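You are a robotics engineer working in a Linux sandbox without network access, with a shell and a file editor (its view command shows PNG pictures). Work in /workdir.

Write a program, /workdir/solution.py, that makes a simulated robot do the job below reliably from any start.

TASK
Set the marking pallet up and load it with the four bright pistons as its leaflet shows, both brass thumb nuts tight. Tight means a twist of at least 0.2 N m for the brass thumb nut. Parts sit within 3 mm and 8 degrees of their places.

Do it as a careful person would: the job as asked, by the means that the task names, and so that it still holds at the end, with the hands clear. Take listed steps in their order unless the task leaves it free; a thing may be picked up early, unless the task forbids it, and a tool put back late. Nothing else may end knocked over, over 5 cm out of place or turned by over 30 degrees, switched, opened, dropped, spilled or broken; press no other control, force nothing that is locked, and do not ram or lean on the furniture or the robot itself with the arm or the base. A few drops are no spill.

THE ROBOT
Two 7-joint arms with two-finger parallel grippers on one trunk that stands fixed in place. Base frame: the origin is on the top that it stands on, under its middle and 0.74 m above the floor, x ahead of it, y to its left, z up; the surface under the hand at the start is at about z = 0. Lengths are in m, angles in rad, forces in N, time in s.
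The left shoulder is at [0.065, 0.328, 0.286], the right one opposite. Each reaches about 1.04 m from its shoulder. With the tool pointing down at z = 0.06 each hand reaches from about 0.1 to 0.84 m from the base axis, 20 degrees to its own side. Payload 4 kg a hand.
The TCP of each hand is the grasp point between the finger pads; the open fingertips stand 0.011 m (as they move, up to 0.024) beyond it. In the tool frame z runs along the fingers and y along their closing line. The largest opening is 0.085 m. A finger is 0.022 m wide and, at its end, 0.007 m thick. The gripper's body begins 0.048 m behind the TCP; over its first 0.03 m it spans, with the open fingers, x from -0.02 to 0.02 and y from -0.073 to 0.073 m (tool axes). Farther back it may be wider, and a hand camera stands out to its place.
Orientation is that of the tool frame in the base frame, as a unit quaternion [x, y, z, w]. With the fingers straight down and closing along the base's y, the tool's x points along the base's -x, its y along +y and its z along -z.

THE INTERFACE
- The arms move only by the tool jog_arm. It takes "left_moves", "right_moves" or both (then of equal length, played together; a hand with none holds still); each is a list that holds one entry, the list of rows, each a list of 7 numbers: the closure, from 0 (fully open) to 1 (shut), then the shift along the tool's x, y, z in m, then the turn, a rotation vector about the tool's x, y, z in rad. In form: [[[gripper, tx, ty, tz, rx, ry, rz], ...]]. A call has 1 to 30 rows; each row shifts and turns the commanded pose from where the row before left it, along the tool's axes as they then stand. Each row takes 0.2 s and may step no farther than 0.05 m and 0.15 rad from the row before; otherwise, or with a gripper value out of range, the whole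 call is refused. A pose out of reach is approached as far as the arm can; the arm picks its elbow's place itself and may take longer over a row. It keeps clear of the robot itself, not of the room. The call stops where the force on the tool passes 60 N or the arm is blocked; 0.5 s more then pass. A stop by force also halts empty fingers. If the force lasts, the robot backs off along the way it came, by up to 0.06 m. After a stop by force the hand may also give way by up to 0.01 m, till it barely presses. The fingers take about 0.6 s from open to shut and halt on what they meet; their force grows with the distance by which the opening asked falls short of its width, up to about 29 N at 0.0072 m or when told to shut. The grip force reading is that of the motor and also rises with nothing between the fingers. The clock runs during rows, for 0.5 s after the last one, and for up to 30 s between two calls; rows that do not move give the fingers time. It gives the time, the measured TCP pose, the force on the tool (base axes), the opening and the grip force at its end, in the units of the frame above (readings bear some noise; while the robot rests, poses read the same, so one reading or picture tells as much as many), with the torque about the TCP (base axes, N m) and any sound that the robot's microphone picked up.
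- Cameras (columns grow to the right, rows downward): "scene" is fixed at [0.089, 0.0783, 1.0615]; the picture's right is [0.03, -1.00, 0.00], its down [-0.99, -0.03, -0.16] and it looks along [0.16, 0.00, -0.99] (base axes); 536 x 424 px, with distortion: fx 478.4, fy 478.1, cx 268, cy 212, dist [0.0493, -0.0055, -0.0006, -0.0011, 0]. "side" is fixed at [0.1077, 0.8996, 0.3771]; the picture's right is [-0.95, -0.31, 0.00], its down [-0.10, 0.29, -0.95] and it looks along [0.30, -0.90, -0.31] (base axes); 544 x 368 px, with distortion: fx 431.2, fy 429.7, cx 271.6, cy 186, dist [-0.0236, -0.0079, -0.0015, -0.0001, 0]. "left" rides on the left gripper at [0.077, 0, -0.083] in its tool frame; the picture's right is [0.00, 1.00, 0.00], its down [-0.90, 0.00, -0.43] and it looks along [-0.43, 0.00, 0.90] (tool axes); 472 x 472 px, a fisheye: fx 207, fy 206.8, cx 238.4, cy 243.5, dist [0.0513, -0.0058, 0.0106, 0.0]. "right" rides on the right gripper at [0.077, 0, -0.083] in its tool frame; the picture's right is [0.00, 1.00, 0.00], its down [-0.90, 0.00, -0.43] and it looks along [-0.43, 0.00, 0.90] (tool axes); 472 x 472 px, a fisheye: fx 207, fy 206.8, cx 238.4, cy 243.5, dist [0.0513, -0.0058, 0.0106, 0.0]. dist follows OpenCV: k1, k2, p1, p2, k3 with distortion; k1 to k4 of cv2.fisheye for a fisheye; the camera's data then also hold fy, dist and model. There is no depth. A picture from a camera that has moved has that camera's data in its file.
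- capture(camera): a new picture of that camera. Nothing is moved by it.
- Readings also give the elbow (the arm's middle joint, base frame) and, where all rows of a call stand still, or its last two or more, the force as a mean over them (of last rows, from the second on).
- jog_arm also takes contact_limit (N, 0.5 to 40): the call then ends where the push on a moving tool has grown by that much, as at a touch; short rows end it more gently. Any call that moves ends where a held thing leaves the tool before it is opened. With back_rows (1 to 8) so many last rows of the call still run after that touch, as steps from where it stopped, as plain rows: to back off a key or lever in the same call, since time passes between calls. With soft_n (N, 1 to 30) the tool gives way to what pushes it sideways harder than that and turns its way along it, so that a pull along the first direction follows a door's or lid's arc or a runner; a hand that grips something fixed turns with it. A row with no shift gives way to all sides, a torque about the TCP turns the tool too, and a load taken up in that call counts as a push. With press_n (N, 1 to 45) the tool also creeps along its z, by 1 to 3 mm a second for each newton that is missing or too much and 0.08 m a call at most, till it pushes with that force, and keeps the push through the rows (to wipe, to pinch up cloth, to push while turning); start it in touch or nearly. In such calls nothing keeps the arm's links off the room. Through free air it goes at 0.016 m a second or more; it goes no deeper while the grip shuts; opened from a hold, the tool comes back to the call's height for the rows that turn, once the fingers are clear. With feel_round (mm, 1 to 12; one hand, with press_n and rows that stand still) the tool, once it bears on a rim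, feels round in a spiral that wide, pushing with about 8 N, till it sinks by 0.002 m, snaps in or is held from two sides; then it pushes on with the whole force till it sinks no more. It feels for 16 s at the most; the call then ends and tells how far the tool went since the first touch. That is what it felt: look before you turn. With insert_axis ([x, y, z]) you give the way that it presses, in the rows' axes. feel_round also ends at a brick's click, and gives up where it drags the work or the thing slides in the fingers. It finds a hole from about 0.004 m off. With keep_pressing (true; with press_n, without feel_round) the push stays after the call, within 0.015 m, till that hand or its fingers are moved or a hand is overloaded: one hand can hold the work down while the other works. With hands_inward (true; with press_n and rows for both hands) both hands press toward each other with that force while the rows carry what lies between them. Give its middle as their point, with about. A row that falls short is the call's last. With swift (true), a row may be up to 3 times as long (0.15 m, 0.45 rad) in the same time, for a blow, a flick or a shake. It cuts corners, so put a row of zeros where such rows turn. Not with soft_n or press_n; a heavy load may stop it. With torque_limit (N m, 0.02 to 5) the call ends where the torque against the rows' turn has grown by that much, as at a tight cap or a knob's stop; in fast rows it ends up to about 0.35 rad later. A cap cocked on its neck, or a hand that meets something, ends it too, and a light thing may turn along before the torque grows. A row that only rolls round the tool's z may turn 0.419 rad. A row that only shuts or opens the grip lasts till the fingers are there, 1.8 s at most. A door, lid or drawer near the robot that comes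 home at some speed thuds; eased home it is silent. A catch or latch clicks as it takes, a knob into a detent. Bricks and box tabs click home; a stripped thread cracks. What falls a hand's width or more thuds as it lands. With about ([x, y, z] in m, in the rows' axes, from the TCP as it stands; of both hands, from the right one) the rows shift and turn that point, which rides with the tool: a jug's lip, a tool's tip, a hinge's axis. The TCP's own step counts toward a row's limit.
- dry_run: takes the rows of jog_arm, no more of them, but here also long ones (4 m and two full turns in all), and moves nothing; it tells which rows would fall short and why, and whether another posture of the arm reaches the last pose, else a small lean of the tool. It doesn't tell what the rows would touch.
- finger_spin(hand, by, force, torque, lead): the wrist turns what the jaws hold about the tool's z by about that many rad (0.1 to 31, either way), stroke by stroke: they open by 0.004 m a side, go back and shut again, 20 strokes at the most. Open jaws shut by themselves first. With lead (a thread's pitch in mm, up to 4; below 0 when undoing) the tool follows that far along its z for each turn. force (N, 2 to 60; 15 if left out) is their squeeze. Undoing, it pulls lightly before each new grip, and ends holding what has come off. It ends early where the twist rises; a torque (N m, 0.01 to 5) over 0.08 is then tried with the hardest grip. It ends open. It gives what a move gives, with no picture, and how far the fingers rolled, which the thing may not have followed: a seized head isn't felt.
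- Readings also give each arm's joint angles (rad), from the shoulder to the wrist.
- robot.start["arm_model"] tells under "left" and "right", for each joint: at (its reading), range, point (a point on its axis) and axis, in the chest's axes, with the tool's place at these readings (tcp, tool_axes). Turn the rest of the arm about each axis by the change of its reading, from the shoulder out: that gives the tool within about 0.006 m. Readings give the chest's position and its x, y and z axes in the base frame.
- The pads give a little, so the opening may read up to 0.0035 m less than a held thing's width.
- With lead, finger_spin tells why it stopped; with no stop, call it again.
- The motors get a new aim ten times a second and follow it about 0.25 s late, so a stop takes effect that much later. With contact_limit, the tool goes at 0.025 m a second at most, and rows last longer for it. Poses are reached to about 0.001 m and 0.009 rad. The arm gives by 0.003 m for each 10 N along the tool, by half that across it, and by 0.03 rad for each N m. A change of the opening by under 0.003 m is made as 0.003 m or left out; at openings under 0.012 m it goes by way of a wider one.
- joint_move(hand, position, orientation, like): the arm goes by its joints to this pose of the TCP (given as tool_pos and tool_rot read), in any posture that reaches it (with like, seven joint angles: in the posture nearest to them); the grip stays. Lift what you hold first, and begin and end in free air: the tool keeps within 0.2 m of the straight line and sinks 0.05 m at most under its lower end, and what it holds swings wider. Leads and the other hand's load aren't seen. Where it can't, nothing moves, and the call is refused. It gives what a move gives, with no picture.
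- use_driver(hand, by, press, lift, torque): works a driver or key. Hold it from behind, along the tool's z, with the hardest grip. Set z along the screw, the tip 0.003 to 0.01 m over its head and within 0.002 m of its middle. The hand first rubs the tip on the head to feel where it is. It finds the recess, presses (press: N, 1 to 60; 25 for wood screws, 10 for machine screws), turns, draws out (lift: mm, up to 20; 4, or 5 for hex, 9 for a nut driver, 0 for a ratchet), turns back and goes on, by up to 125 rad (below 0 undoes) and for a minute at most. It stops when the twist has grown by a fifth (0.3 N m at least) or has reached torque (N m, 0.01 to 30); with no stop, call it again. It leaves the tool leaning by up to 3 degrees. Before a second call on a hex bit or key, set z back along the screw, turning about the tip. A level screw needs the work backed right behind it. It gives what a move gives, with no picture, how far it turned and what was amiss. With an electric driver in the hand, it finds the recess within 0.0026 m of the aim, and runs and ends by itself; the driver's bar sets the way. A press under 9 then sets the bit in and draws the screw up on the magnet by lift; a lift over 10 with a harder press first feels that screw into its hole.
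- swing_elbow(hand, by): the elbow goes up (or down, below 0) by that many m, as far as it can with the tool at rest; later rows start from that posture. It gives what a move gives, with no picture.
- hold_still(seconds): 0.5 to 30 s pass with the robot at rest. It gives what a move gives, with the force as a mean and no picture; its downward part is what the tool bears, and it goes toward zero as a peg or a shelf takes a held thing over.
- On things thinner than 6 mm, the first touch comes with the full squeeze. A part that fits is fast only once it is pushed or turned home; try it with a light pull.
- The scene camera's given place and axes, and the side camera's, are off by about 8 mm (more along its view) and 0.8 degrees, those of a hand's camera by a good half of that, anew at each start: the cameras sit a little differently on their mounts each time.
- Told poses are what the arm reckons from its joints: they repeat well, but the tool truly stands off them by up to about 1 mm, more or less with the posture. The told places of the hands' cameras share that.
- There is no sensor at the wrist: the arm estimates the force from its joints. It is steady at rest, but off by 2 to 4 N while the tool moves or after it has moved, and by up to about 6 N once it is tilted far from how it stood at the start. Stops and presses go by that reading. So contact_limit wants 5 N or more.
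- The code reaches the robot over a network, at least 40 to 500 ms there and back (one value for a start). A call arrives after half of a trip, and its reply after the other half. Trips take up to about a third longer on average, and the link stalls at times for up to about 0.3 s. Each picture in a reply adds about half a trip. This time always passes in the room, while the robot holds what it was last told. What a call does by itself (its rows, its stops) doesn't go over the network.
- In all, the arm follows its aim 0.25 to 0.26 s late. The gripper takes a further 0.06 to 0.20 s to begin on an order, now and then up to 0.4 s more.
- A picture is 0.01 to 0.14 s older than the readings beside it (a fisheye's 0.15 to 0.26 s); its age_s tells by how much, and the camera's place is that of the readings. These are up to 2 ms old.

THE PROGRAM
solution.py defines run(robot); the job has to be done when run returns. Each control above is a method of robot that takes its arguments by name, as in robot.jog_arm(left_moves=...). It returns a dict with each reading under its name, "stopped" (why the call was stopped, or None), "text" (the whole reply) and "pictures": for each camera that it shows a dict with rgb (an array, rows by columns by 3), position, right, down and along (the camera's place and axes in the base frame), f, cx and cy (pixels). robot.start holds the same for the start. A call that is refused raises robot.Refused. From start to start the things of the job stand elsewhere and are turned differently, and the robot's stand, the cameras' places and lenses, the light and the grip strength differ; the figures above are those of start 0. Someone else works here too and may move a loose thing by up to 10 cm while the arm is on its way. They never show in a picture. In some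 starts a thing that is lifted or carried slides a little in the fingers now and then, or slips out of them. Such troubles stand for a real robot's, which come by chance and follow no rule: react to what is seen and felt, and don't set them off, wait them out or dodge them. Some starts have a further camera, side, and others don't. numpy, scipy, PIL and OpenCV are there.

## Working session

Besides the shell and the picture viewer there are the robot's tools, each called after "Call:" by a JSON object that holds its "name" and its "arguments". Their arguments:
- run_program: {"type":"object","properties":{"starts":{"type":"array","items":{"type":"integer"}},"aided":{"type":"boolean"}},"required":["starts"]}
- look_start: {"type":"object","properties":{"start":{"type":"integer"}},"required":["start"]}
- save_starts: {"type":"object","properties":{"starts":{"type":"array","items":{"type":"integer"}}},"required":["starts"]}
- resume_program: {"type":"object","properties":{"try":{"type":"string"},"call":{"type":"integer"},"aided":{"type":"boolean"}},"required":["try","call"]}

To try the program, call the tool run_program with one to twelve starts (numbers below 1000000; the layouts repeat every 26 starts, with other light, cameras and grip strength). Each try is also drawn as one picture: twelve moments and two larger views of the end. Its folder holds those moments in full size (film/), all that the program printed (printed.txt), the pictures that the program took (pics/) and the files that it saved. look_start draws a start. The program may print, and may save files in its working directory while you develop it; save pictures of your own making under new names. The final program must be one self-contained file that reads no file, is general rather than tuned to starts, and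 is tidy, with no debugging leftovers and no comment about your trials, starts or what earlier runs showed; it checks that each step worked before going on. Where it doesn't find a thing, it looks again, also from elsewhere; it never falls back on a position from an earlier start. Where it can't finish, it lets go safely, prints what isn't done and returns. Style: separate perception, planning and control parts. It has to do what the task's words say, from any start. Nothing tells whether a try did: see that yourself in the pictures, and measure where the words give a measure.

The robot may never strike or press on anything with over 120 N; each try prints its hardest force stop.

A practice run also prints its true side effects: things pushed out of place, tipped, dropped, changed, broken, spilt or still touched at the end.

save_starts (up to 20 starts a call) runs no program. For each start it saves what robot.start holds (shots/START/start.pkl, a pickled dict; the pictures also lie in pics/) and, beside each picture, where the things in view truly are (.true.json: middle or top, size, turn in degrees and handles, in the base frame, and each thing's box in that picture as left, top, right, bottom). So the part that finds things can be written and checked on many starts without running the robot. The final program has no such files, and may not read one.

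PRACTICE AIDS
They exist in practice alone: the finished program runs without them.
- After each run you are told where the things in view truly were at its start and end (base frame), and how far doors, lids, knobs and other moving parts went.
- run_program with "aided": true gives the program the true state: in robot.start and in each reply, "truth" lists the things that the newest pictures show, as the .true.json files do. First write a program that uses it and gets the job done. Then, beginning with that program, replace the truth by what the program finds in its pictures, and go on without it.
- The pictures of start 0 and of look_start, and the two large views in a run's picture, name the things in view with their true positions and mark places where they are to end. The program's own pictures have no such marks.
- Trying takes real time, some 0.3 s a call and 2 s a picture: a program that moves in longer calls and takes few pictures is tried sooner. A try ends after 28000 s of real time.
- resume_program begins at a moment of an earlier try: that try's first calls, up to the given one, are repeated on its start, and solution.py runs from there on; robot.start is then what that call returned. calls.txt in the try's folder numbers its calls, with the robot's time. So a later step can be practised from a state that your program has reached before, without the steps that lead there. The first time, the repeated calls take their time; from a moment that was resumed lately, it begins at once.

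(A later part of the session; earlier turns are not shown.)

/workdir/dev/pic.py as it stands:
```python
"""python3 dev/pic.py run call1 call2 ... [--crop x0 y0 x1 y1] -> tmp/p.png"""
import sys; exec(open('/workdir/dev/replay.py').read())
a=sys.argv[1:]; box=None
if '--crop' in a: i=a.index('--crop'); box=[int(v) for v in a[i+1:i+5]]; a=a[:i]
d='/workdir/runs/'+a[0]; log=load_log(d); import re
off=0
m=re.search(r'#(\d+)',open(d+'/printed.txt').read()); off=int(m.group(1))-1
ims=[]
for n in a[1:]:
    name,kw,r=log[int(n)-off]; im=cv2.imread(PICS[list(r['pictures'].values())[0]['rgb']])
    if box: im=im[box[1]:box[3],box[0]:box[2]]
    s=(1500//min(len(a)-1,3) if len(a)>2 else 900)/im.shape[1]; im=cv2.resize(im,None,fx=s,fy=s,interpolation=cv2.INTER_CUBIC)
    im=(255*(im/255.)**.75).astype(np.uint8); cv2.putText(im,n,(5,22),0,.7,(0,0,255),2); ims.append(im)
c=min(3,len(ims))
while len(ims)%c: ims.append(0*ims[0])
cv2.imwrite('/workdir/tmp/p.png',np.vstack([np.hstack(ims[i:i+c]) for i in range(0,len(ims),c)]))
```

View /workdir/tmp/p.png

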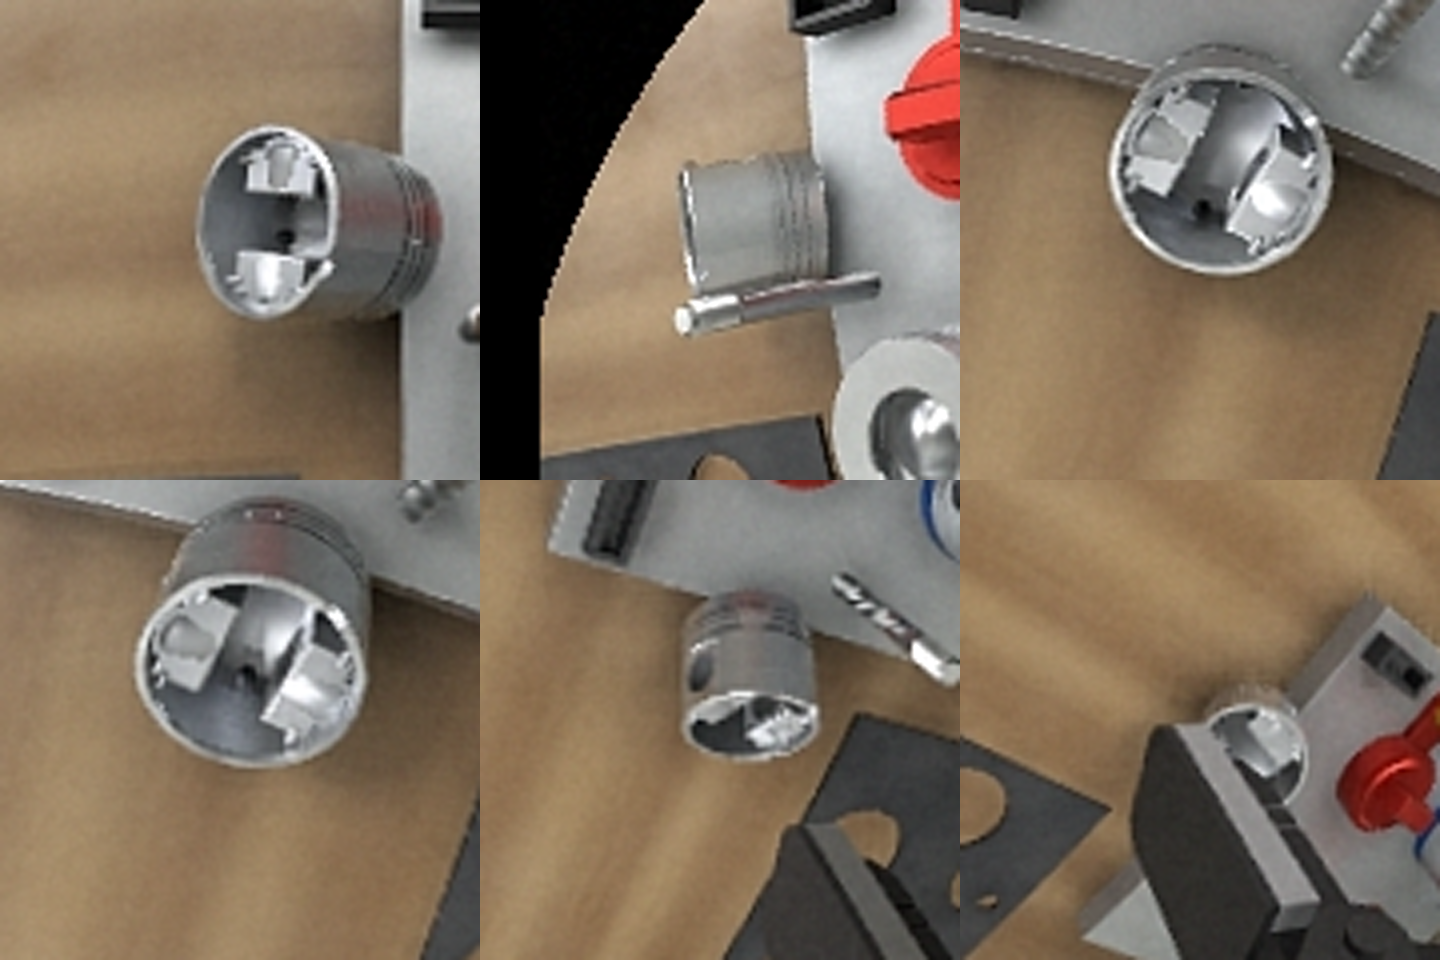

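```bash
cd /workdir && grep -n "NOWAY\|SQUEEZE\|GIVE UP\|DROP key\|DROP thumb" runs/039_start171/printed.txt | cut -c1-170 | head -12; echo; grep -n "NOWAY\|SQUEEZE\|GIVE UP\|DROP thumb" runs/039_start163/printed.txt | cut -c1-170 | head -14; cat src/65_planner.py
```

```text
853:== DROP key (502.9 293.1 120.6) yaw 14.5 tilt 5.2 on pallet [ 90. -66. 148.]
868:== NOWAY key (525.6 391.3 3.0) yaw 1.4 tilt 90.0 sc 0.82 gr 1.16 S
869:== SQUEEZE key (525.6 391.3 3.0) yaw 1.4 tilt 90.0 sc 0.82 gr 1.16 S None
870:== SQUEEZE key (525.6 391.3 3.0) yaw 1.4 tilt 90.0 sc 0.82 gr 1.16 S None
886:== NOWAY key (526.9 391.7 10.0) yaw -2.7 tilt 95.3 sc 0.75 gr 0.84 L
887:== SQUEEZE key (526.9 391.7 10.0) yaw -2.7 tilt 95.3 sc 0.75 gr 0.84 L None
888:== SQUEEZE key (526.9 391.7 10.0) yaw -2.7 tilt 95.3 sc 0.75 gr 0.84 L None
922:== NOWAY key (526.4 391.4 6.7) yaw 5.2 tilt 90.5 sc 0.94 gr 1.03 L
923:== SQUEEZE key (526.4 391.4 6.7) yaw 5.2 tilt 90.5 sc 0.94 gr 1.03 L None
924:== SQUEEZE key (526.4 391.4 6.7) yaw 5.2 tilt 90.5 sc 0.94 gr 1.03 L None
958:== NOWAY key (526.0 391.4 6.3) yaw 15.7 tilt 90.5 sc 0.88 gr 0.96 L
959:== SQUEEZE key (526.0 391.4 6.3) yaw 15.7 tilt 90.5 sc 0.88 gr 0.96 L None

861:== NOWAY narrow piston (317.7 67.6 33.0) yaw -122.5 tilt 87.2 sc 0.85 gr 1.12 L bore 0.0
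862:== SQUEEZE narrow piston (317.7 67.6 33.0) yaw -122.5 tilt 87.2 sc 0.85 gr 1.12 L bore 0.0 None
863:== SQUEEZE narrow piston (317.7 67.6 33.0) yaw -122.5 tilt 87.2 sc 0.85 gr 1.12 L bore 0.0 None
1406:== DROP thumb nut (334.5 195.4 120.0) yaw -68.4 tilt 5.9 on pallet [-125.   47.  132.]
1562:== NOWAY thumb nut (362.5 198.7 13.2) yaw -7.9 tilt 90.0 sc 0.80 gr 0.86 S
1563:== SQUEEZE thumb nut (362.5 198.7 13.2) yaw -7.9 tilt 90.0 sc 0.80 gr 0.86 S None
1564:== SQUEEZE thumb nut (362.5 198.7 13.2) yaw -7.9 tilt 90.0 sc 0.80 gr 0.86 S None
1742:== NOWAY thumb nut (356.2 192.3 4.9) yaw -67.3 tilt 45.0 sc 0.56 gr 2.08 S
1743:== SQUEEZE thumb nut (356.2 192.3 4.9) yaw -67.3 tilt 45.0 sc 0.56 gr 2.08 S None
1744:== SQUEEZE thumb nut (356.2 192.3 4.9) yaw -67.3 tilt 45.0 sc 0.56 gr 2.08 S None
1924:== GIVE UP thumb nut
# ======================================================================================
# Planning: grasps and viewpoints
# ======================================================================================

YAWS = np.radians(np.arange(0, 360, 15))
CARRY_HEIGHT, LOW_CARRY, HOVER = 0.12, 0.065, 0.07
PLAY, LEAST_ROOM = 0.009, 0.0012
REGRASP, ARM_CHANGE, AWKWARD, UNTRIED = 2.0, 3.0, 8.0, 40.0
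LEVELLEST = math.radians(100)    # the least angle between the fingers and straight up


def lean_cost(angle):
    return 0.5 * (angle / math.radians(25)) ** 2 + 5 * ramp(np.degrees(angle), 61, 80)


@dataclass(eq=False)
class Grasp:
    """A pose of the tool in a part's axes."""

    cost: float
    grip: Grip
    tool: np.ndarray


def pad_fits(grip, pitch):
    """The grasps at one pitch in which the pads cover a good part of a grip's faces."""
    across = np.linspace(-1, 1, 9) * min(grip.length / 2, 0.45 * PAD_WIDTH)
    face, below = (np.stack(np.broadcast_arrays(across[:, None], 0, heights), axis=-1).reshape(-1, 3)
                   for heights in (np.linspace(-0.5, 0.5, 12) * grip.height,
                                   -grip.height / 2 - np.linspace(0.6, 8, 6) * MM))
    tip, matrix = fingertip(grip.width), turn(Y, math.radians(pitch)) @ TOOL_DOWN
    asides, depths = (v.ravel() for v in np.meshgrid([0, -3.5, 3.5, -7, 7, -10, 10], np.r_[-2:5:0.5, 5:14]))
    tools = pose((np.outer(depths * MM - tip, Z) - np.outer(asides * MM, X)) @ matrix.T, matrix)
    covered, too_low = (np.mean((np.abs(p[..., 0]) < PAD_WIDTH / 2) & (p[..., 2] < tip), axis=1)
                        for p in (apply(inverse(tools), points) for points in (face, below)))
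    good = (covered > (0.2 if grip.length and abs(pitch) > 30 else 0.42)) & ((too_low == 0) | (abs(pitch) >= 90))
    costs = grip.cost + 2.5 * (1 - covered) + 3.3 * ramp(covered, 0.42, 0.2) + 0.012 * asides ** 2 - 0.002 * depths
    return [Grasp(cost, grip, grip.frame @ tool) for cost, tool in zip(costs[good], tools[good])]


@functools.lru_cache(maxsize=None)
def grasps_of(kind):
    """For each grip and pitch, the grasps that keep the hand clear of the part itself, the best first."""
    own, found = Space(None, kind.model.solid + kind.model.solid.moved(flat_pose(0, 0, 0, np.pi))), []
    for grip in kind.grips:
        for pitch in sorted({sign * pitch for pitch in grip.pitches for sign in (-1, 1)} - {-180}):
            grasps = sorted(pad_fits(grip, pitch), key=lambda grasp: grasp.cost)
            if grasps:
                room = own.hand_room(np.array([grasp.tool for grasp in grasps]), hand_balls(grip.width + PLAY, 0))
                found.append(list(itertools.compress(grasps, room > LEAST_ROOM)))
    return [grasps for grasps in found if grasps]


def approaches(part, grip):
    """Turns of a grasp about the part's axis, skews that the fingers take out as they shut, and costs."""
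    kind, frame = part.kind, part.frame
    yaws, rolls = YAWS if kind.is_round else YAWS[::12], [0.0]
    if kind.is_round and 0.2 < tilt_of(frame) < 2.9:
        yaws = yaws + math.atan2(frame[2, 1], frame[2, 0])
    elif not kind.symmetry:
        yaws = yaws - yaw_of(frame)
    elif kind in SPIGOTS and grip is kind.grips[0] and apply(frame, kind.model.hull)[:, 2].min() < 5 * MM:
        rolls = np.radians([0, -7, 7, -14, 14])
    yaws, rolls = (v.ravel() for v in np.meshgrid(yaws, rolls))
    bore_hidden = np.abs(np.cos(yaws)) * (kind in PISTONS and not part.fallen)
    return (pose(matrix=turn(Z, yaws)), pose(grip.centre) @ pose(matrix=turn(X, rolls)) @ pose(-grip.centre),
            1.5 * bore_hidden + 50 * rolls ** 2)


def reachable_grasps(part):
    """For each grip and pitch, some unlike grasps that come from above and stay over what the part rests on."""
    floor, found = max(apply(part.frame, part.kind.model.hull)[:, 2].min() - 2 * MM, LEAST_ROOM), []
    for grasps in grasps_of(part.kind):
        spins, skews, _ = approaches(part, grasps[0].grip)
        tools = part.frame @ skews @ spins @ np.array([grasp.tool for grasp in grasps])[:, None]
        body = hand_balls(grasps[0].grip.width + PLAY, 0)
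        tips = apply(tools, body[body[:, 3] == 0, :3])[..., 2].min(axis=-1)
        chosen = []
        for grasp in itertools.compress(grasps, ((tips > floor) & (tilt_of(tools) > LEVELLEST)).any(axis=1)):
            if all(norm((grasp.tool - other.tool)[:3, 3]) > 2.4 * MM for other in chosen):
                chosen.append(grasp)
        found.append(chosen)
    return found


def squared(grip, hold):
    """How a part sits in the tool's axes once the pads have turned and centred it."""
    across = grip.frame[:3, 1] * (hold[1, :3] @ grip.frame[:3, 1]) if grip.length else hold[1, :3] * [1, 1, 0]
    centre = apply(hold, grip.centre)
    return shifted(turned(hold, swing(hold[:3, :3] @ unit(across), Y), centre), -centre[1] * Y)


def aversion(tools, shunned):
    """The cost of poses that are much like some that did not work."""
    costs = np.zeros(len(tools))
    for tool in shunned:
        alike = np.sum(tools[:, :3, :3] * tool[:3, :3], axis=(1, 2)) > 1 + 2 * math.cos(0.4)
        costs += 5.0 * (alike & (norm(tools[:, :3, 3] - tool[:3, 3]) < 0.02))
    return costs


def shallowness(part, grip, tools):
    """The cost of pads that hardly reach below the middle of a round part that lies on its side."""
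    if grip.length or abs(part.frame[2, 2]) > 0.7:
        return 0.0
    corners = apply(tools, [(side * PAD_WIDTH / 2, 0, fingertip(grip.width)) for side in (-1, 1)])
    return 8 * ramp(apply(part.frame, grip.centre)[2] - corners[..., 2].min(axis=-1), 0.003, 0.0005)


def least_lift(kind):
    return max(kind.entry + 0.008, 0.03)


def carry_lift(kind, frame, height=CARRY_HEIGHT):
    """How far a part in this pose has to rise to be carried at a height."""
    return max(height - apply(frame, kind.model.hull)[:, 2].min(), 0.04)


@dataclass
class Target:
    """Poses that all put a part at one of its places, or on the bench with the cost of going on from there."""

    frames: np.ndarray
    goal: np.ndarray = None
    cost: float = 0.0

    def shares_spot(self, other):
        return norm((self.frames[0] - other.frames[0])[:2, 3]) < 0.05

    def tools(self, kind, holds):
        """The tool's poses for each hold; where a round part's turn doesn't matter, it isn't heeded."""
        if kind.is_round and (self.goal is None or not kind.symmetry):
            across = np.where(np.abs(holds[:, 1, 2:3]) < 0.7, holds[:, 1], holds[:, 0])
            holds = holds @ pose(matrix=turn(Z, -np.arctan2(across[:, 0], across[:, 1])))
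        return self.frames @ inverse(holds)[:, None]


def place_target(kind, pallet, goal):
    yaws = np.arange(kind.symmetry) * 2 * np.pi / kind.symmetry if kind.symmetry else YAWS
    return Target(pallet @ goal @ pose(matrix=turn(Z, yaws)), goal)


def stances(part):
    """The turns in which a part may be put on the bench: ever less upright, and at last as it lies.

    A spigot tips upright most gently with its tab up, but is reached most easily on the side where it lies.
    """
    kind, tilt, lying = part.kind, tilt_of(part.frame), part.frame[:3, :3]
    tilts = [0] + [lower for lower in (TIPPING, 90) if lower in kind.falls and (lower < 90 or tilt > 2)]
    turns = [turn(Y if kind.is_round else -X, math.radians(lower)) for lower in tilts]
    if kind in SPIGOTS and part.fallen:
        turns.append(turn(unit(np.cross(Z, lying[2])), -math.radians(TIPPING)))
    return turns + [turn(Y, tilt) if kind.is_round else lying]


def bench_targets(kind, spots, tipped):
    """The different ways of putting a part, turned like this, at some spots of the bench.

    A lying pin is let go just over the bench, for it lies too low for leaning fingers.
    """
    if kind.is_round and abs(tipped[2, 2]) > 0.99:
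        ways = [turn(Z, YAWS) @ tipped]
    else:
        twins = turn(Z, YAWS[::12] if kind.symmetry != 1 else YAWS[:1])
        ways = [turn(Z, yaw) @ tipped @ twins for yaw in YAWS[:24 // kind.symmetry if tipped[2, 2] == 1 else 24:3]]
    height = -(kind.model.hull @ tipped[2]).min() + 0.006 * (kind is PIN and abs(tipped[2, 2]) < 0.1)
    return [Target(pose(spot + height * Z - turns @ kind.model.middle * [1, 1, 0], turns), cost=UNTRIED)
            for spot in spots for turns in ways]


@dataclass
class Station:
    """A pose of the tool at a part, the posture from which it gets there, and the part in the tool's axes."""

    tool: np.ndarray
    entry: np.ndarray
    cost: float
    target: Target
    grip: Grip
    hold: np.ndarray


class Planner:
    """Chooses how one arm takes, puts and views things."""

    def __init__(self, chain, solid, posture):
        self.space, self.posture = Space(chain, solid), posture

    def stations(self, width, tools, entries, *onward):
        """Costs of working at these poses, and the postures at their entries."""
        costs, postures = np.full(len(tools), np.inf), np.zeros((len(tools), 7))
        body, tilts = hand_balls(width + PLAY, 0), tilt_of(tools)
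        lowest = apply(tools, body[body[:, 3] > 0.01, :3])[..., 2].min(axis=-1)
        todo = np.nonzero((lowest > 0.01) & (tilts > LEVELLEST))[0]
        room = self.space.hand_room(tools[todo], body) if len(todo) else np.zeros(0)
        todo, room = todo[room > LEAST_ROOM], room[room > LEAST_ROOM]
        if len(todo):
            cost, _, postures[todo], *_ = self.space.postures(*(poses[todo] for poses in (tools, entries, *onward)))
            todo, room, cost = (values[np.isfinite(cost)] for values in (todo, room, cost))
        if len(todo):
            ends = np.array([poses[todo] for poses in (entries, *onward)])
            free = self.space.hand_room(ends, hand_balls(width + PLAY, 0.012)).min(axis=0)
            for share in (0.15, 0.35, 0.65):
                on_the_way = ends + (1 - share) * (tools[todo] - ends)
                room = np.minimum(room, self.space.hand_room(on_the_way, body).min(axis=0))
            cost += lean_cost(np.pi - tilts[todo]) + ramp(room, 0.008, 0) + ramp(free, SIGHT, 0)
            costs[todo] = np.where((free > 0) & (room > LEAST_ROOM), cost, np.inf)
        return costs, postures

    def drops(self, kind, grip, holds, targets):
        """For each hold and each pose of some targets: the cost, the tool's pose, the entry and the target."""
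        tools = np.concatenate([target.tools(kind, holds) for target in targets], axis=1)
        owners = [target for target in targets for _ in target.frames]
        lifts = np.concatenate([[carry_lift(kind, t.frames[0]) * Z] * len(t.frames) for t in targets])
        costs, postures = self.stations(grip.width, tools.reshape(-1, 4, 4), shifted(tools, lifts).reshape(-1, 4, 4))
        costs = costs.reshape(tools.shape[:2]) + [target.cost for target in owners]
        return costs, tools, postures.reshape(*costs.shape, 7), owners

    def placing(self, kind, grip, hold, targets, shunned=()):
        """The best way to put a part, held in this pose of the tool's axes, at one of some targets."""
        (costs,), (tools,), (postures,), owners = self.drops(kind, grip, hold[None], targets)
        costs += 0.5 * travel(postures, self.posture) + aversion(tools, shunned)
        i = np.argmin(costs)
        return Station(tools[i], postures[i], costs[i], owners[i], grip, hold) if np.isfinite(costs[i]) else None

    def grasps_for(self, part, targets):
        """The best two grasps of each grip and pitch with which a part can be put at one of some targets."""
        kind = part.kind
        spins = pose(matrix=turn(Z, YAWS[:1] if not kind.symmetry else YAWS[:12] if kind.is_round else YAWS[::12]))

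        def serves(grasp):
            return np.isfinite(self.drops(kind, grasp.grip, inverse(spins @ grasp.tool), targets)[0]).any()

        return [list(itertools.islice(filter(serves, grasps[:5]), 2)) for grasps in reachable_grasps(part)]

    def picking(self, part, targets, grasps, shunned=(), limit=np.inf):
        """The best way to take a part so that it can then be put at one of some targets."""
        kind, best = part.kind, None
        ways_in = {grip: approaches(part, grip) for grip in kind.grips}
        tilts = tilt_of(np.array([part.frame] + [target.frames[0] for target in targets]))
        options = []
        for grasp in itertools.chain(*grasps):
            leans = np.abs(np.pi - tilt_of(grasp.tool) - tilts)
            leaning = np.where(leans < np.pi - LEVELLEST + 0.25, lean_cost(leans), np.inf)
            options.append((grasp.cost + leaning[0] + leaning[1:] + [t.cost + 0.3 for t in targets], grasp))
        for least, grasp in sorted(options, key=lambda option: option[0].min()):
            hopeful = list(itertools.compress(targets, least < limit))
            if not hopeful:
                break
            spins, skews, extra = ways_in[grasp.grip]
            tools = part.frame @ skews @ spins @ grasp.tool
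            costs, postures = self.stations(grasp.grip.width, tools, tools @ pose(-HOVER * Z),
                                            shifted(tools, least_lift(kind) * Z))
            costs += grasp.cost + extra + 0.3 * travel(postures, self.posture) + 3 * tools[:, 2, 1] ** 2
            costs += aversion(tools, shunned) + shallowness(part, grasp.grip, tools)
            usable = [i for i in np.argsort(costs)[:48 // len(hopeful[0].frames)] if costs[i] < limit]
            if usable:
                holds = inverse(spins[usable] @ grasp.tool)
                totals, _, ends, owners = self.drops(kind, grasp.grip, holds, hopeful)
                totals += costs[usable, None] + 0.3 * travel(postures[usable, None], ends)
                i, j = np.unravel_index(np.argmin(totals), totals.shape)
                if totals[i, j] < limit:
                    limit = totals[i, j]
                    best = Station(tools[usable[i]], postures[usable[i]], limit, owners[j], grasp.grip, holds[i])
        return best

    def squeezing(self, part, shunned):
        """The best pose from which to shut the fingers on a part at any angle, just over what it lies on."""
        hull, found = apply(part.frame, part.kind.model.hull) - part.middle, []
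        leans, asides = (v.ravel() for v in np.meshgrid(np.radians(range(-45, 46, 15)), range(-12, 13, 4)))
        heights = hull[:, 2].min() + 2 * MM + np.abs(np.sin(leans)) * PAD_WIDTH / 2
        for heading in turn(Z, np.radians(np.arange(0, 360, 7.5))):
            across, matrices = hull @ heading[:, 1], heading @ turn(Y, leans) @ TOOL_DOWN
            width, fingers = 0.002 * math.ceil(np.ptp(across) / 0.002), matrices[..., 2]
            tips = np.stack(np.broadcast_arrays(asides * MM, across.min() + width / 2, heights), axis=-1) @ heading.T
            tools = pose(part.middle + tips + 0.016 * fingers * [1, 1, 0] - fingertip(0.01) * fingers, matrices)
            if width + PLAY < FULL_OPENING:
                costs, postures = self.stations(width, tools, tools @ pose(-HOVER * Z))
                costs += 0.02 * asides ** 2 + 0.3 * travel(postures, self.posture) + aversion(tools, shunned)
                i = np.argmin(costs)
                found.append(Station(tools[i], postures[i], costs[i], None, Grip(part.frame, width, 0, 0), None))
        return min((s for s in found if np.isfinite(s.cost)), key=lambda station: station.cost, default=None)

    def spinning(self, seat):
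        """The best pose from which to spin a nut down to its seat: the most upright one."""
        grasp = min(itertools.chain(*grasps_of(NUT)), key=lambda grasp: grasp.cost - tilt_of(grasp.tool))
        rim = pose(grasp.grip.centre)
        for lean in np.radians([0, 2, 4, 6, 8, 11]):
            leans = turn(Z, YAWS[::3]) @ turn(X, lean) @ turn(Z, -YAWS[::3]) if lean else np.eye(3)[None]
            turns = pose(matrix=leans[:, None] @ turn(Z, YAWS[::2])).reshape(-1, 4, 4)
            tools = seat @ rim @ turns @ inverse(rim) @ grasp.tool
            costs, postures = self.stations(NUT.width, tools, shifted(tools, 0.05 * Z))
            costs += 20 * lean + travel(postures, self.posture)
            if np.isfinite(costs.min()):
                i = np.argmin(costs)
                return Station(tools[i], postures[i], costs[i], None, grasp.grip, inverse(tools[i]) @ seat)
        return None

    def widest_opening(self, width, tool):
        """How far the fingers can be opened round a part without meeting its neighbours."""
        for play in (0.026, 0.02, 0.014):
            if self.space.hand_room(tool, hand_balls(width + play, 0)) > 0.004:
                return width + play
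        return width + PLAY

    def vantage(self, point, distance, yaw=None, pitch=0.0, bearing=(0.0, 0.0)):
        """A posture that shows a point, near a wished yaw and pitch of the tool and at a bearing in its x and y."""
        yaws, pitches, scales = (v.ravel() for v in np.meshgrid(
            YAWS, np.radians([0, -15, 15, -30, 30, -45, 45]), [1, 1.3]))
        matrices = turn(Z, yaws) @ turn(Y, pitches) @ TOOL_DOWN
        eyes = point - matrices @ unit([*np.tan(bearing), 1]) * (distance * scales)[:, None]
        tools = pose(eyes - matrices @ HAND_CAMERA, matrices)
        wishes = 6 * (pitches - pitch) ** 2 + 3 * (scales - 1) + (0 if yaw is None else 2 * wrap(yaws - yaw) ** 2)
        wishes += 20 * np.maximum(0, self.space.chain.shoulder[0] + 0.08 - tools[:, 0, 3])
        wishes[self.space.hand_room(tools, hand_balls(FULL_OPENING, 0.014)) < ROUTE_MARGIN] = np.inf
        order = [i for i in np.argsort(wishes) if np.isfinite(wishes[i])
                 and self.space.solid.entry(eyes[i], point) > 1 - 0.07 / distance]
        for chunk in np.array_split(order, len(order) // 48 + 1):
            if len(chunk):
                costs, postures = self.space.postures(tools[chunk])
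                costs += wishes[chunk] + 0.8 * travel(postures, self.posture)
                if np.isfinite(costs.min()):
                    return postures[np.argmin(costs)]
        return None


def rest_posture(chain, solid):
    """A posture that holds an arm high and out to its own side."""
    bearings = math.copysign(1, chain.shoulder[1]) * np.radians([50, 35, 65, 20, 0])
    postures = (RAISED + [(bearing, lean, 0, 0, 0, 0, 0) for lean in (0, 0.2) for bearing in bearings]) * chain.sense
    room = Space(chain, solid).room(postures, hand_balls(FULL_OPENING, 0.014))
    return postures[np.argmax(np.minimum(room, 0.025))]


def spare_spots(scene, part, chains, stand):
    """Free places on the bench, within easy reach, where a part can be stood to be gripped anew."""
    cells, vacant = scene.ground.bare_spots()
    things = scene.obstacles(part)[1:]
    room = np.minimum(things.distance(cells + 0.01 * Z), things.distance(cells + 0.1 * Z) - 0.03)
    reach = np.min([np.abs(norm((cells - chain.shoulder)[:, :2]) - 0.45) for chain in chains], axis=0)
    girth = norm(part.kind.model.hull[:, :2]).max()
    costs = 40 * np.maximum(0, girth + 0.045 - room) + 30 * reach ** 2 + norm(cells - scene.pallet[:3, 3])
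    costs += 8 * np.maximum(0, 0.25 - stand.distance(cells + 0.05 * Z))
    costs += 4 * ramp(cells[:, 0], 0.15, 0.05) + 1.5 * ~vacant
    costs[room < girth + 0.008] = np.inf
    spots = []
    while len(spots) < 4 and np.isfinite(costs.min(initial=np.inf)):
        cell = cells[np.argmin(costs)]
        spots.append(cell)
        costs[norm(cells - cell) < 0.1] = np.inf
    return spots
```

```bash
cd /workdir && sed -n 853,890p runs/039_start171/printed.txt | grep -n "capture\|STATE" | head; sed -n 1540,1575p runs/039_start163/printed.txt | grep "capture\|STATE"; cat src/25_hand.py src/60_space.py src/70_arm.py
```

```text
5:== STATE 541 key
9:  #544 capture
12:  #547 capture
21:  #550 capture
24:== STATE 550 key
28:  #553 capture
31:  #556 capture
== STATE 1033 thumb nut
  #1049 capture
== STATE 1049 thumb nut
  #1053 capture
== STATE 1053 thumb nut
  #1056 capture
FULL_OPENING = 0.0853
PAD_WIDTH = 0.022
HAND_CAMERA = np.array([0.077, 0.0, -0.083])


def fingertip(opening):
    """How far the fingertips stand beyond the TCP; they move on an arc as they shut."""
    return math.sqrt(0.0575 ** 2 - (0.037 - (FULL_OPENING - opening) / 2) ** 2) - 0.033


def hand_solid(opening):
    """The fingers, their links and the palm, in the tool's axes."""
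    inner, tip = opening / 2 / MM, fingertip(opening) / MM
    shut = 0.8 * (1 - opening / FULL_OPENING)
    crank = (30.6 + 31.7 * math.cos(shut - 0.12), -83.5 + 31.7 * math.sin(shut - 0.12))
    heel, knuckle = (inner + 7.5, tip - 44.5), (inner + 25.5, tip - 51)
    links = [((13.2, -77.5), heel, 19.5), (heel, knuckle, 14), ((inner + 9, tip - 32), knuckle, 8),
             (knuckle, crank, 14), ((30.6, -83.5), crank, 14)]
    finger = (block((-11, 11), (inner, inner + 7), (tip - 37.5, tip))
              + block((-8.5, 8.5), (inner + 7, inner + 14), (tip - 45, tip - 5)))
    for a, b, half_width in links:
        a, b = np.array([0, *a]) * MM, np.array([0, *b]) * MM
        finger += piece((a + b) / 2, (half_width * MM, 6 * MM, norm(b - a) / 2 + 5 * MM),
                        axes=turn(X, math.atan2(a[1] - b[1], b[2] - a[2])))
    palm = (block((-20, 20), (-24, 24), (-80, -53.5)) + block((-30, 30), (-40, 40), (-100, -72))
            + rod(78, (-150, -84)))
    return finger + finger.moved(flat_pose(0, 0, 0, np.pi)) + palm


def fittings():
    """The hand's camera on its bracket, the wrist's sensor head and the box on the hand's back, in the tool's axes."""
    return (block((64, 99), (-15, 15), (-115, -77)) + block((30, 80), (-8, 8), (-127, -100))
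            + block((30, 82), (-48, 48), (-168, -138)) + block((-56, -30), (-17, 17), (-122, -81)))


def stand_solid(chains):
    """What never moves of the robot: the camera boom and the columns of the arms."""
    boom = (rod(104, (0, 60)) + block((-140, 62), (-32, 32), (55, 115))
            + bar((-0.11, 0, 0.1), (-0.3, 0, 0.72), 0.035) + bar((-0.3, 0, 0.72), (0.0, 0, 0.92), 0.05))
    return boom + joined(bar(c.shoulder * [1, 1, 0], c.shoulder + 0.05 * Z, 0.049) for c in chains)


def arm_solid(chain, q):
    """The links of one arm, from the shoulder to the back of the hand."""
    shoulder, elbow, wrist, tool = chain.joints(q)
    links = [(shoulder, elbow, 0.058), (elbow, wrist, 0.052), (wrist, apply(tool, -0.19 * Z), 0.046)]
    return joined(bar(a - unit(b - a) * r, b + unit(b - a) * r, r) for a, b, r in links)
# ======================================================================================
# Planning: free space, postures and routes
# ======================================================================================

SWIVELS = np.radians([0, -15, 15, -30, 30, -50, 50, -75, 75])
LEVERS = np.array([0.7, 0.7, 0.45, 0.55, 0.25, 0.33, 0.1])
LINK_RADII = np.array([0.066] * 4 + [0.06] * 5 + [0.05] * 2)
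RAISED = np.array([0, 0.1, 0, 1.15, 0, 1.75, 0])
ROUTE_MARGIN, SIGHT = 0.014, 0.03


@functools.lru_cache(maxsize=None)
def hand_balls(opening, grain):
    """The hand as balls, from the fingertips back, with the sharp corners that meet things first."""
    hand = hand_solid(opening)
    corners = [(x * PAD_WIDTH / 2, y * (opening / 2 + out), fingertip(opening), 0)
               for x in (-1, 1) for y in (-1, 1) for out in (0, 0.007)]
    corners += [np.array(corner) * MM for corner in (
        (37, 0, -86, 3), (89, 0, -79, 3), *((-53, y, z, 3) for y in (-14, 14) for z in (-84, -119)))]
    body = np.vstack([hand.balls(grain), fittings().balls(0.014), corners])
    return body[np.argsort(-body[:, 2])]


def travel(a, b):
    """About how far the arm's farthest points go between two postures."""
    return norm((a - b) * LEVERS)


class Space:
    """What one arm has to keep clear of, and the postures and routes that do."""

    def __init__(self, chain, solid):
        self.chain, self.solid = chain, solid

    def hand_room(self, tools, body):
        """The clearance of balls that ride on the tool, for each of its poses."""
        room = np.full(tools.shape[:-2], SIGHT)
        for chunk in np.array_split(body, -(-len(body) // 48)):
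            points = apply(tools, chunk[:, :3])
            near = self.solid.around(points, chunk[:, 3].max() + SIGHT)
            room = np.minimum(room, (near.distance(points) - chunk[:, 3]).min(axis=-1))
        return room

    def arm_room(self, q, body):
        """The clearance of the links from the room, and of the hand from the upper arm."""
        shoulder, elbow, wrist, tool = (v[..., None, :] if v.shape[-1] == 3 else v for v in self.chain.joints(q))
        back = apply(tool, [-0.17 * Z])
        points = np.concatenate([a + np.array(shares)[:, None] * (b - a) for a, b, shares in (
            (shoulder, elbow, (0.45, 0.63, 0.82, 1)), (elbow, wrist, (0.2, 0.4, 0.6, 0.8, 1)),
            (wrist, back, (0.5, 1)))], axis=-2)
        room = (self.solid.around(points, 0.1).distance(points) - LINK_RADII).min(axis=-1)
        hand, upper = apply(tool, body[:, :3]) - shoulder, elbow - shoulder
        share = np.clip(np.sum(hand * upper, axis=-1) / self.chain.upper ** 2, 0, 1)
        own = norm(hand - share[..., None] * upper) - body[:, 3] - LINK_RADII[0]
        return np.minimum(room, own.min(axis=-1))

    def room(self, q, body):
        return np.minimum(self.arm_room(q, body), self.hand_room(self.chain.tool(q), body))

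    def postures(self, tools, *onward):
        """For each pose the easiest posture and its cost, and those at poses that follow from it."""
        body = hand_balls(0.04, 0.02)
        found = np.zeros((1 + len(onward), len(tools), 7))
        costs = np.full(len(tools), np.inf)
        reach = norm(tools[:, :3, 3] - self.chain.hand * tools[:, :3, 2] - self.chain.shoulder)
        possible = (reach > 0.235) & (reach < self.chain.upper + self.chain.fore - 0.004)
        for swivel in SWIVELS:
            todo = np.nonzero(possible & (costs > swivel ** 2 + 0.25))[0]
            if not len(todo):
                break
            q, good = self.chain.solve(tools[todo], swivel)
            chain = [q]
            for goals in onward:
                there, miss = self.chain.refine(q, goals[todo], 4)
                good &= (miss < MM) & (np.abs(there - q).max(axis=-1) < 1.0)
                chain.append(there)
            chain = np.array(chain)
            slack = self.chain.slack(chain).min(axis=0)
            room = self.arm_room(chain, body).min(axis=0)
            cost = (swivel ** 2 + np.sum(ramp(slack, 0.25, 0.0) ** 2, axis=-1)
                    + ramp(chain[..., 3].min(axis=0), 0.6, 0.1) + ramp(room, SIGHT, 0.0))
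            better = good & (slack.min(axis=-1) > 0.04) & (room > 0.004) & (cost < costs[todo])
            costs[todo[better]], found[:, todo[better]] = cost[better], chain[:, better]
        return costs, *found

    def route(self, start, goal, body):
        """Postures between which straight moves of the joints are free, or None."""
        ends = np.array([start, goal])
        end_room = self.room(ends, body)

        def is_free(q):
            away = np.stack([travel(q, end) for end in ends], axis=-1)
            return self.room(q, body) > np.minimum(ROUTE_MARGIN, (end_room - 2 * MM + 0.05 * away).min(axis=-1))

        nodes, verdicts = ends, {}
        for vias in self.detours(ends):
            vias = vias[(self.chain.slack(vias).min(axis=-1) > 0.05) & is_free(vias)]
            nodes = np.vstack([nodes, vias[:40]])
            lengths = travel(nodes[:, None], nodes) + 0.05
            for edge, free in verdicts.items():
                lengths[edge] = lengths[edge[::-1]] = lengths[edge] if free else np.inf
            for _ in range(80):
                reached, previous = dijkstra(lengths, indices=1, return_predecessors=True)
                if np.isinf(reached[0]):
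                    break
                path = [0]
                while path[-1] != 1:
                    path.append(int(previous[path[-1]]))
                for edge in zip(path, path[1:]):
                    if edge not in verdicts:
                        a, b = nodes[list(edge)]
                        steps = np.linspace(a, b, 3 + int(np.abs(a - b) @ LEVERS / 0.025))
                        verdicts[edge] = verdicts[edge[::-1]] = is_free(steps).all()
                    if not verdicts[edge]:
                        lengths[edge] = lengths[edge[::-1]] = np.inf
                        break
                else:
                    return nodes[path[1:]]
        return None

    def detours(self, ends):
        """Ever wilder postures to pass through: the straight way lifted, then drawn in, then any."""
        line = np.linspace(*ends, 5)
        tools = self.chain.tool(line)
        yield np.vstack([self.chain.refine(line, shifted(tools, lift * Z))[0] for lift in (0.03, 0.07, 0.13, 0.22)])
        yield np.vstack([line + share * (RAISED - line) * [0, 1, 1, 1, 1, 1, 0] for share in (0.4, 0.7, 1)])
        chance = np.random.default_rng(0)
        for spread in (0.25, 0.5, 0.8, 1.1):
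            yield ends[0] + chance.random((120, 1)) * (ends[1] - ends[0]) + chance.normal(0, spread, (120, 7))
# ======================================================================================
# Control: the arms
# ======================================================================================

LEG, SHORT_LEG = 1.1, 0.09


class Trouble(Exception):
    """A step did not go as planned; it may go better when tried again."""


class Fruitless(Trouble):
    """A long effort came to nothing; it is worth only a few more tries."""


class Arm:
    """One arm's readings and moves, and what it holds."""

    def __init__(self, rig, side, start):
        self.rig, self.side = rig, side
        self.chain = Chain(start["arm_model"][side], start["chest position"])
        self.read(start)
        self.aim, self.closure = self.tool, 0.0
        self.mount = self.rest = self.kind = self.grip = self.hold = self.gripped = None

    def read(self, reply):
        turn_now = Rotation.from_quat(reply[self.side + "_tool_rot"]).as_matrix()
        self.tool = pose(reply[self.side + "_tool_pos"], turn_now)
        self.posture = np.array(reply[self.side + "_joint angles"], float)
        self.torque = np.array(reply[self.side + "_torque"], float)
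        self.opening = float(reply[self.side + "_opening"])

    def solid(self, posture=None):
        if posture is None:
            return arm_solid(self.chain, self.posture) + (hand_solid(self.opening) + fittings()).moved(self.tool)
        hand = hand_solid(FULL_OPENING) + fittings()
        return arm_solid(self.chain, posture) + hand.moved(self.chain.tool(posture))

    def facing(self, point):
        """The yaw that points from this arm's base to a point."""
        return math.atan2(*(point - self.chain.shoulder)[1::-1])

    def load(self):
        return self.kind.model.solid.moved(self.hold) if self.kind else Solid()

    def balls(self):
        """The hand and its load, with room for the load to sway between the pads."""
        return np.vstack([hand_balls(round(self.opening, 3), 0.012), self.load().balls(0.008) + [0, 0, 0, 0.007]])

    def has_lost_load(self):
        width = self.grip.width if self.kind else 0.0
        return self.opening < min(width - 0.004, 0.6 * width + 0.01)

    def play(self, rows, **options):
        """Plays rows of shifts and turns; gives why they were stopped, if they were."""
        for first in range(0, len(rows), 30):
            moves = [[[self.closure, *map(float, row)] for row in rows[first:first + 30]]]
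            reply = self.rig.call("jog_arm", **{self.side + "_moves": moves}, **options)
            if reply["stopped"] or "commanded pose" in reply["text"] or "press_n" in options:
                self.aim = self.tool
                return reply["stopped"] or "the pose was not reached"
        return None

    def jog(self, goal, step=0.03, spin=0.12, pause=0, **options):
        """Goes straight to a pose; gives why it was stopped, if it was."""
        distance, angle = gap(self.aim, goal)
        way = between(self.aim, goal, np.linspace(0, 1, 2 + int(max(distance / step, angle / spin))))
        rows = [(*move[:3, 3], *rotvec(move[:3, :3])) for move in inverse(way[:-1]) @ way[1:]]
        start, self.aim = self.aim, goal
        stopped = self.play(rows + [np.zeros(6)] * pause, **options)
        if stopped and "row's line" in stopped and distance > MM:
            self.aim = between(start, goal, (self.tool - start)[:3, 3] @ (goal - start)[:3, 3] / distance ** 2)
        return stopped

    def rise(self, height, **options):
        stopped = self.jog(shifted(self.aim, height * Z), **options)
        if height > 0.02 and gap(self.aim, self.tool)[0] > 1.4 * MM:
            self.aim = self.tool
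        return stopped

    def set_opening(self, opening):
        self.closure = float(np.clip(1 - opening / FULL_OPENING, 0, 1))
        self.play([np.zeros(6)])

    def follow(self, route):
        """Goes by the joints from posture to posture; tells whether it got there."""
        for posture in route:
            legs = 1 + int(np.abs(posture - self.posture)[:6].max() / LEG)
            if not all(self.move_joints(leg) for leg in np.linspace(self.posture, posture, legs + 1)[1:]):
                return False
        return True

    def move_joints(self, posture, splits=4):
        """One straight move of the joints. If it is refused it is made in halves, and the last bit by rows."""
        tool = self.chain.tool(posture)
        try:
            stopped = self.rig.call(
                "joint_move", hand=self.side, position=tool[:3, 3].tolist(), like=posture.tolist(),
                orientation=Rotation.from_matrix(tool[:3, :3]).as_quat().tolist())["stopped"]
            self.aim = self.tool if stopped else tool
        except Trouble:
            if travel(posture, self.posture) > SHORT_LEG:
                halves = ((self.posture + posture) / 2, posture)
                return splits > 0 and all(self.move_joints(half, splits - 1) for half in halves)
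            stopped = self.jog(tool, step=0.01, contact_limit=12)
        elbows = self.chain.joints(np.array([posture, self.posture]))[1]
        return not stopped and norm(elbows[0] - elbows[1]) < 0.07 and gap(self.tool, tool)[0] < 0.012

    def feel_for_hole(self, force, radius):
        """Presses the held part straight down and feels round till it sinks."""
        self.play([np.zeros(6)] * 2, press_n=force, feel_round=radius / MM, insert_axis=(-self.tool[2, :3]).tolist())

    def spin(self, angle, torque, pitch):
        """Screws what lies between the fingers on; tells whether it came to a stop."""
        reply = self.rig.call("finger_spin", hand=self.side, by=angle, force=15, torque=torque, lead=pitch)
        self.aim, self.closure = self.tool, 1 - self.opening / FULL_OPENING
        return "twist" in reply["text"]

    def make_room_to_roll(self, angle):
        """Rolls the open hand back if its last joint is too near its limit to roll on by an angle."""
        if self.posture[6] + angle > self.chain.high[6] - 0.1:
            self.jog(self.aim @ flat_pose(0, 0, 0, -angle))


class Rig:
    """The robot: passes calls on, keeps the arms' readings and takes pictures."""

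    def __init__(self, robot):
        self.robot = robot
        self.arms = [Arm(self, side, robot.start) for side in ("left", "right")]
        self.stand = stand_solid([arm.chain for arm in self.arms])

    def call(self, name, **arguments):
        try:
            reply = getattr(self.robot, name)(**arguments)
        except self.robot.Refused as refusal:
            raise Trouble(f"the robot refused {name}: {refusal}") from refusal
        for arm in self.arms:
            arm.read(reply)
        return reply

    def other(self, arm):
        return next(other for other in self.arms if other is not arm)

    def view(self, picture):
        body = self.stand + joined(arm.solid() for arm in self.arms)
        return View(picture, body[body.distances(np.array(picture["position"], float)) > 0.012])

    def capture(self, camera):
        return self.view(self.robot.capture(camera=camera)["pictures"][camera])

    def look(self, arm):
        view = self.capture(arm.side)
        if arm.mount is not None:
            view.frame, view.trust = view.told @ arm.mount, 1
        return view
```

```bash
cd /workdir && python3 dev/pic.py 039_start171 550 553 556 && cp tmp/p.png tmp/p1.png && python3 dev/pic.py 039_start163 1049 1053 1056 && python3 -c "
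import cv2,numpy as np
cv2.imwrite('/workdir/tmp/p.png',np.vstack([cv2.imread('/workdir/tmp/p1.png'),cv2.imread('/workdir/tmp/p.png')]))"
```

```text
(no output)
```

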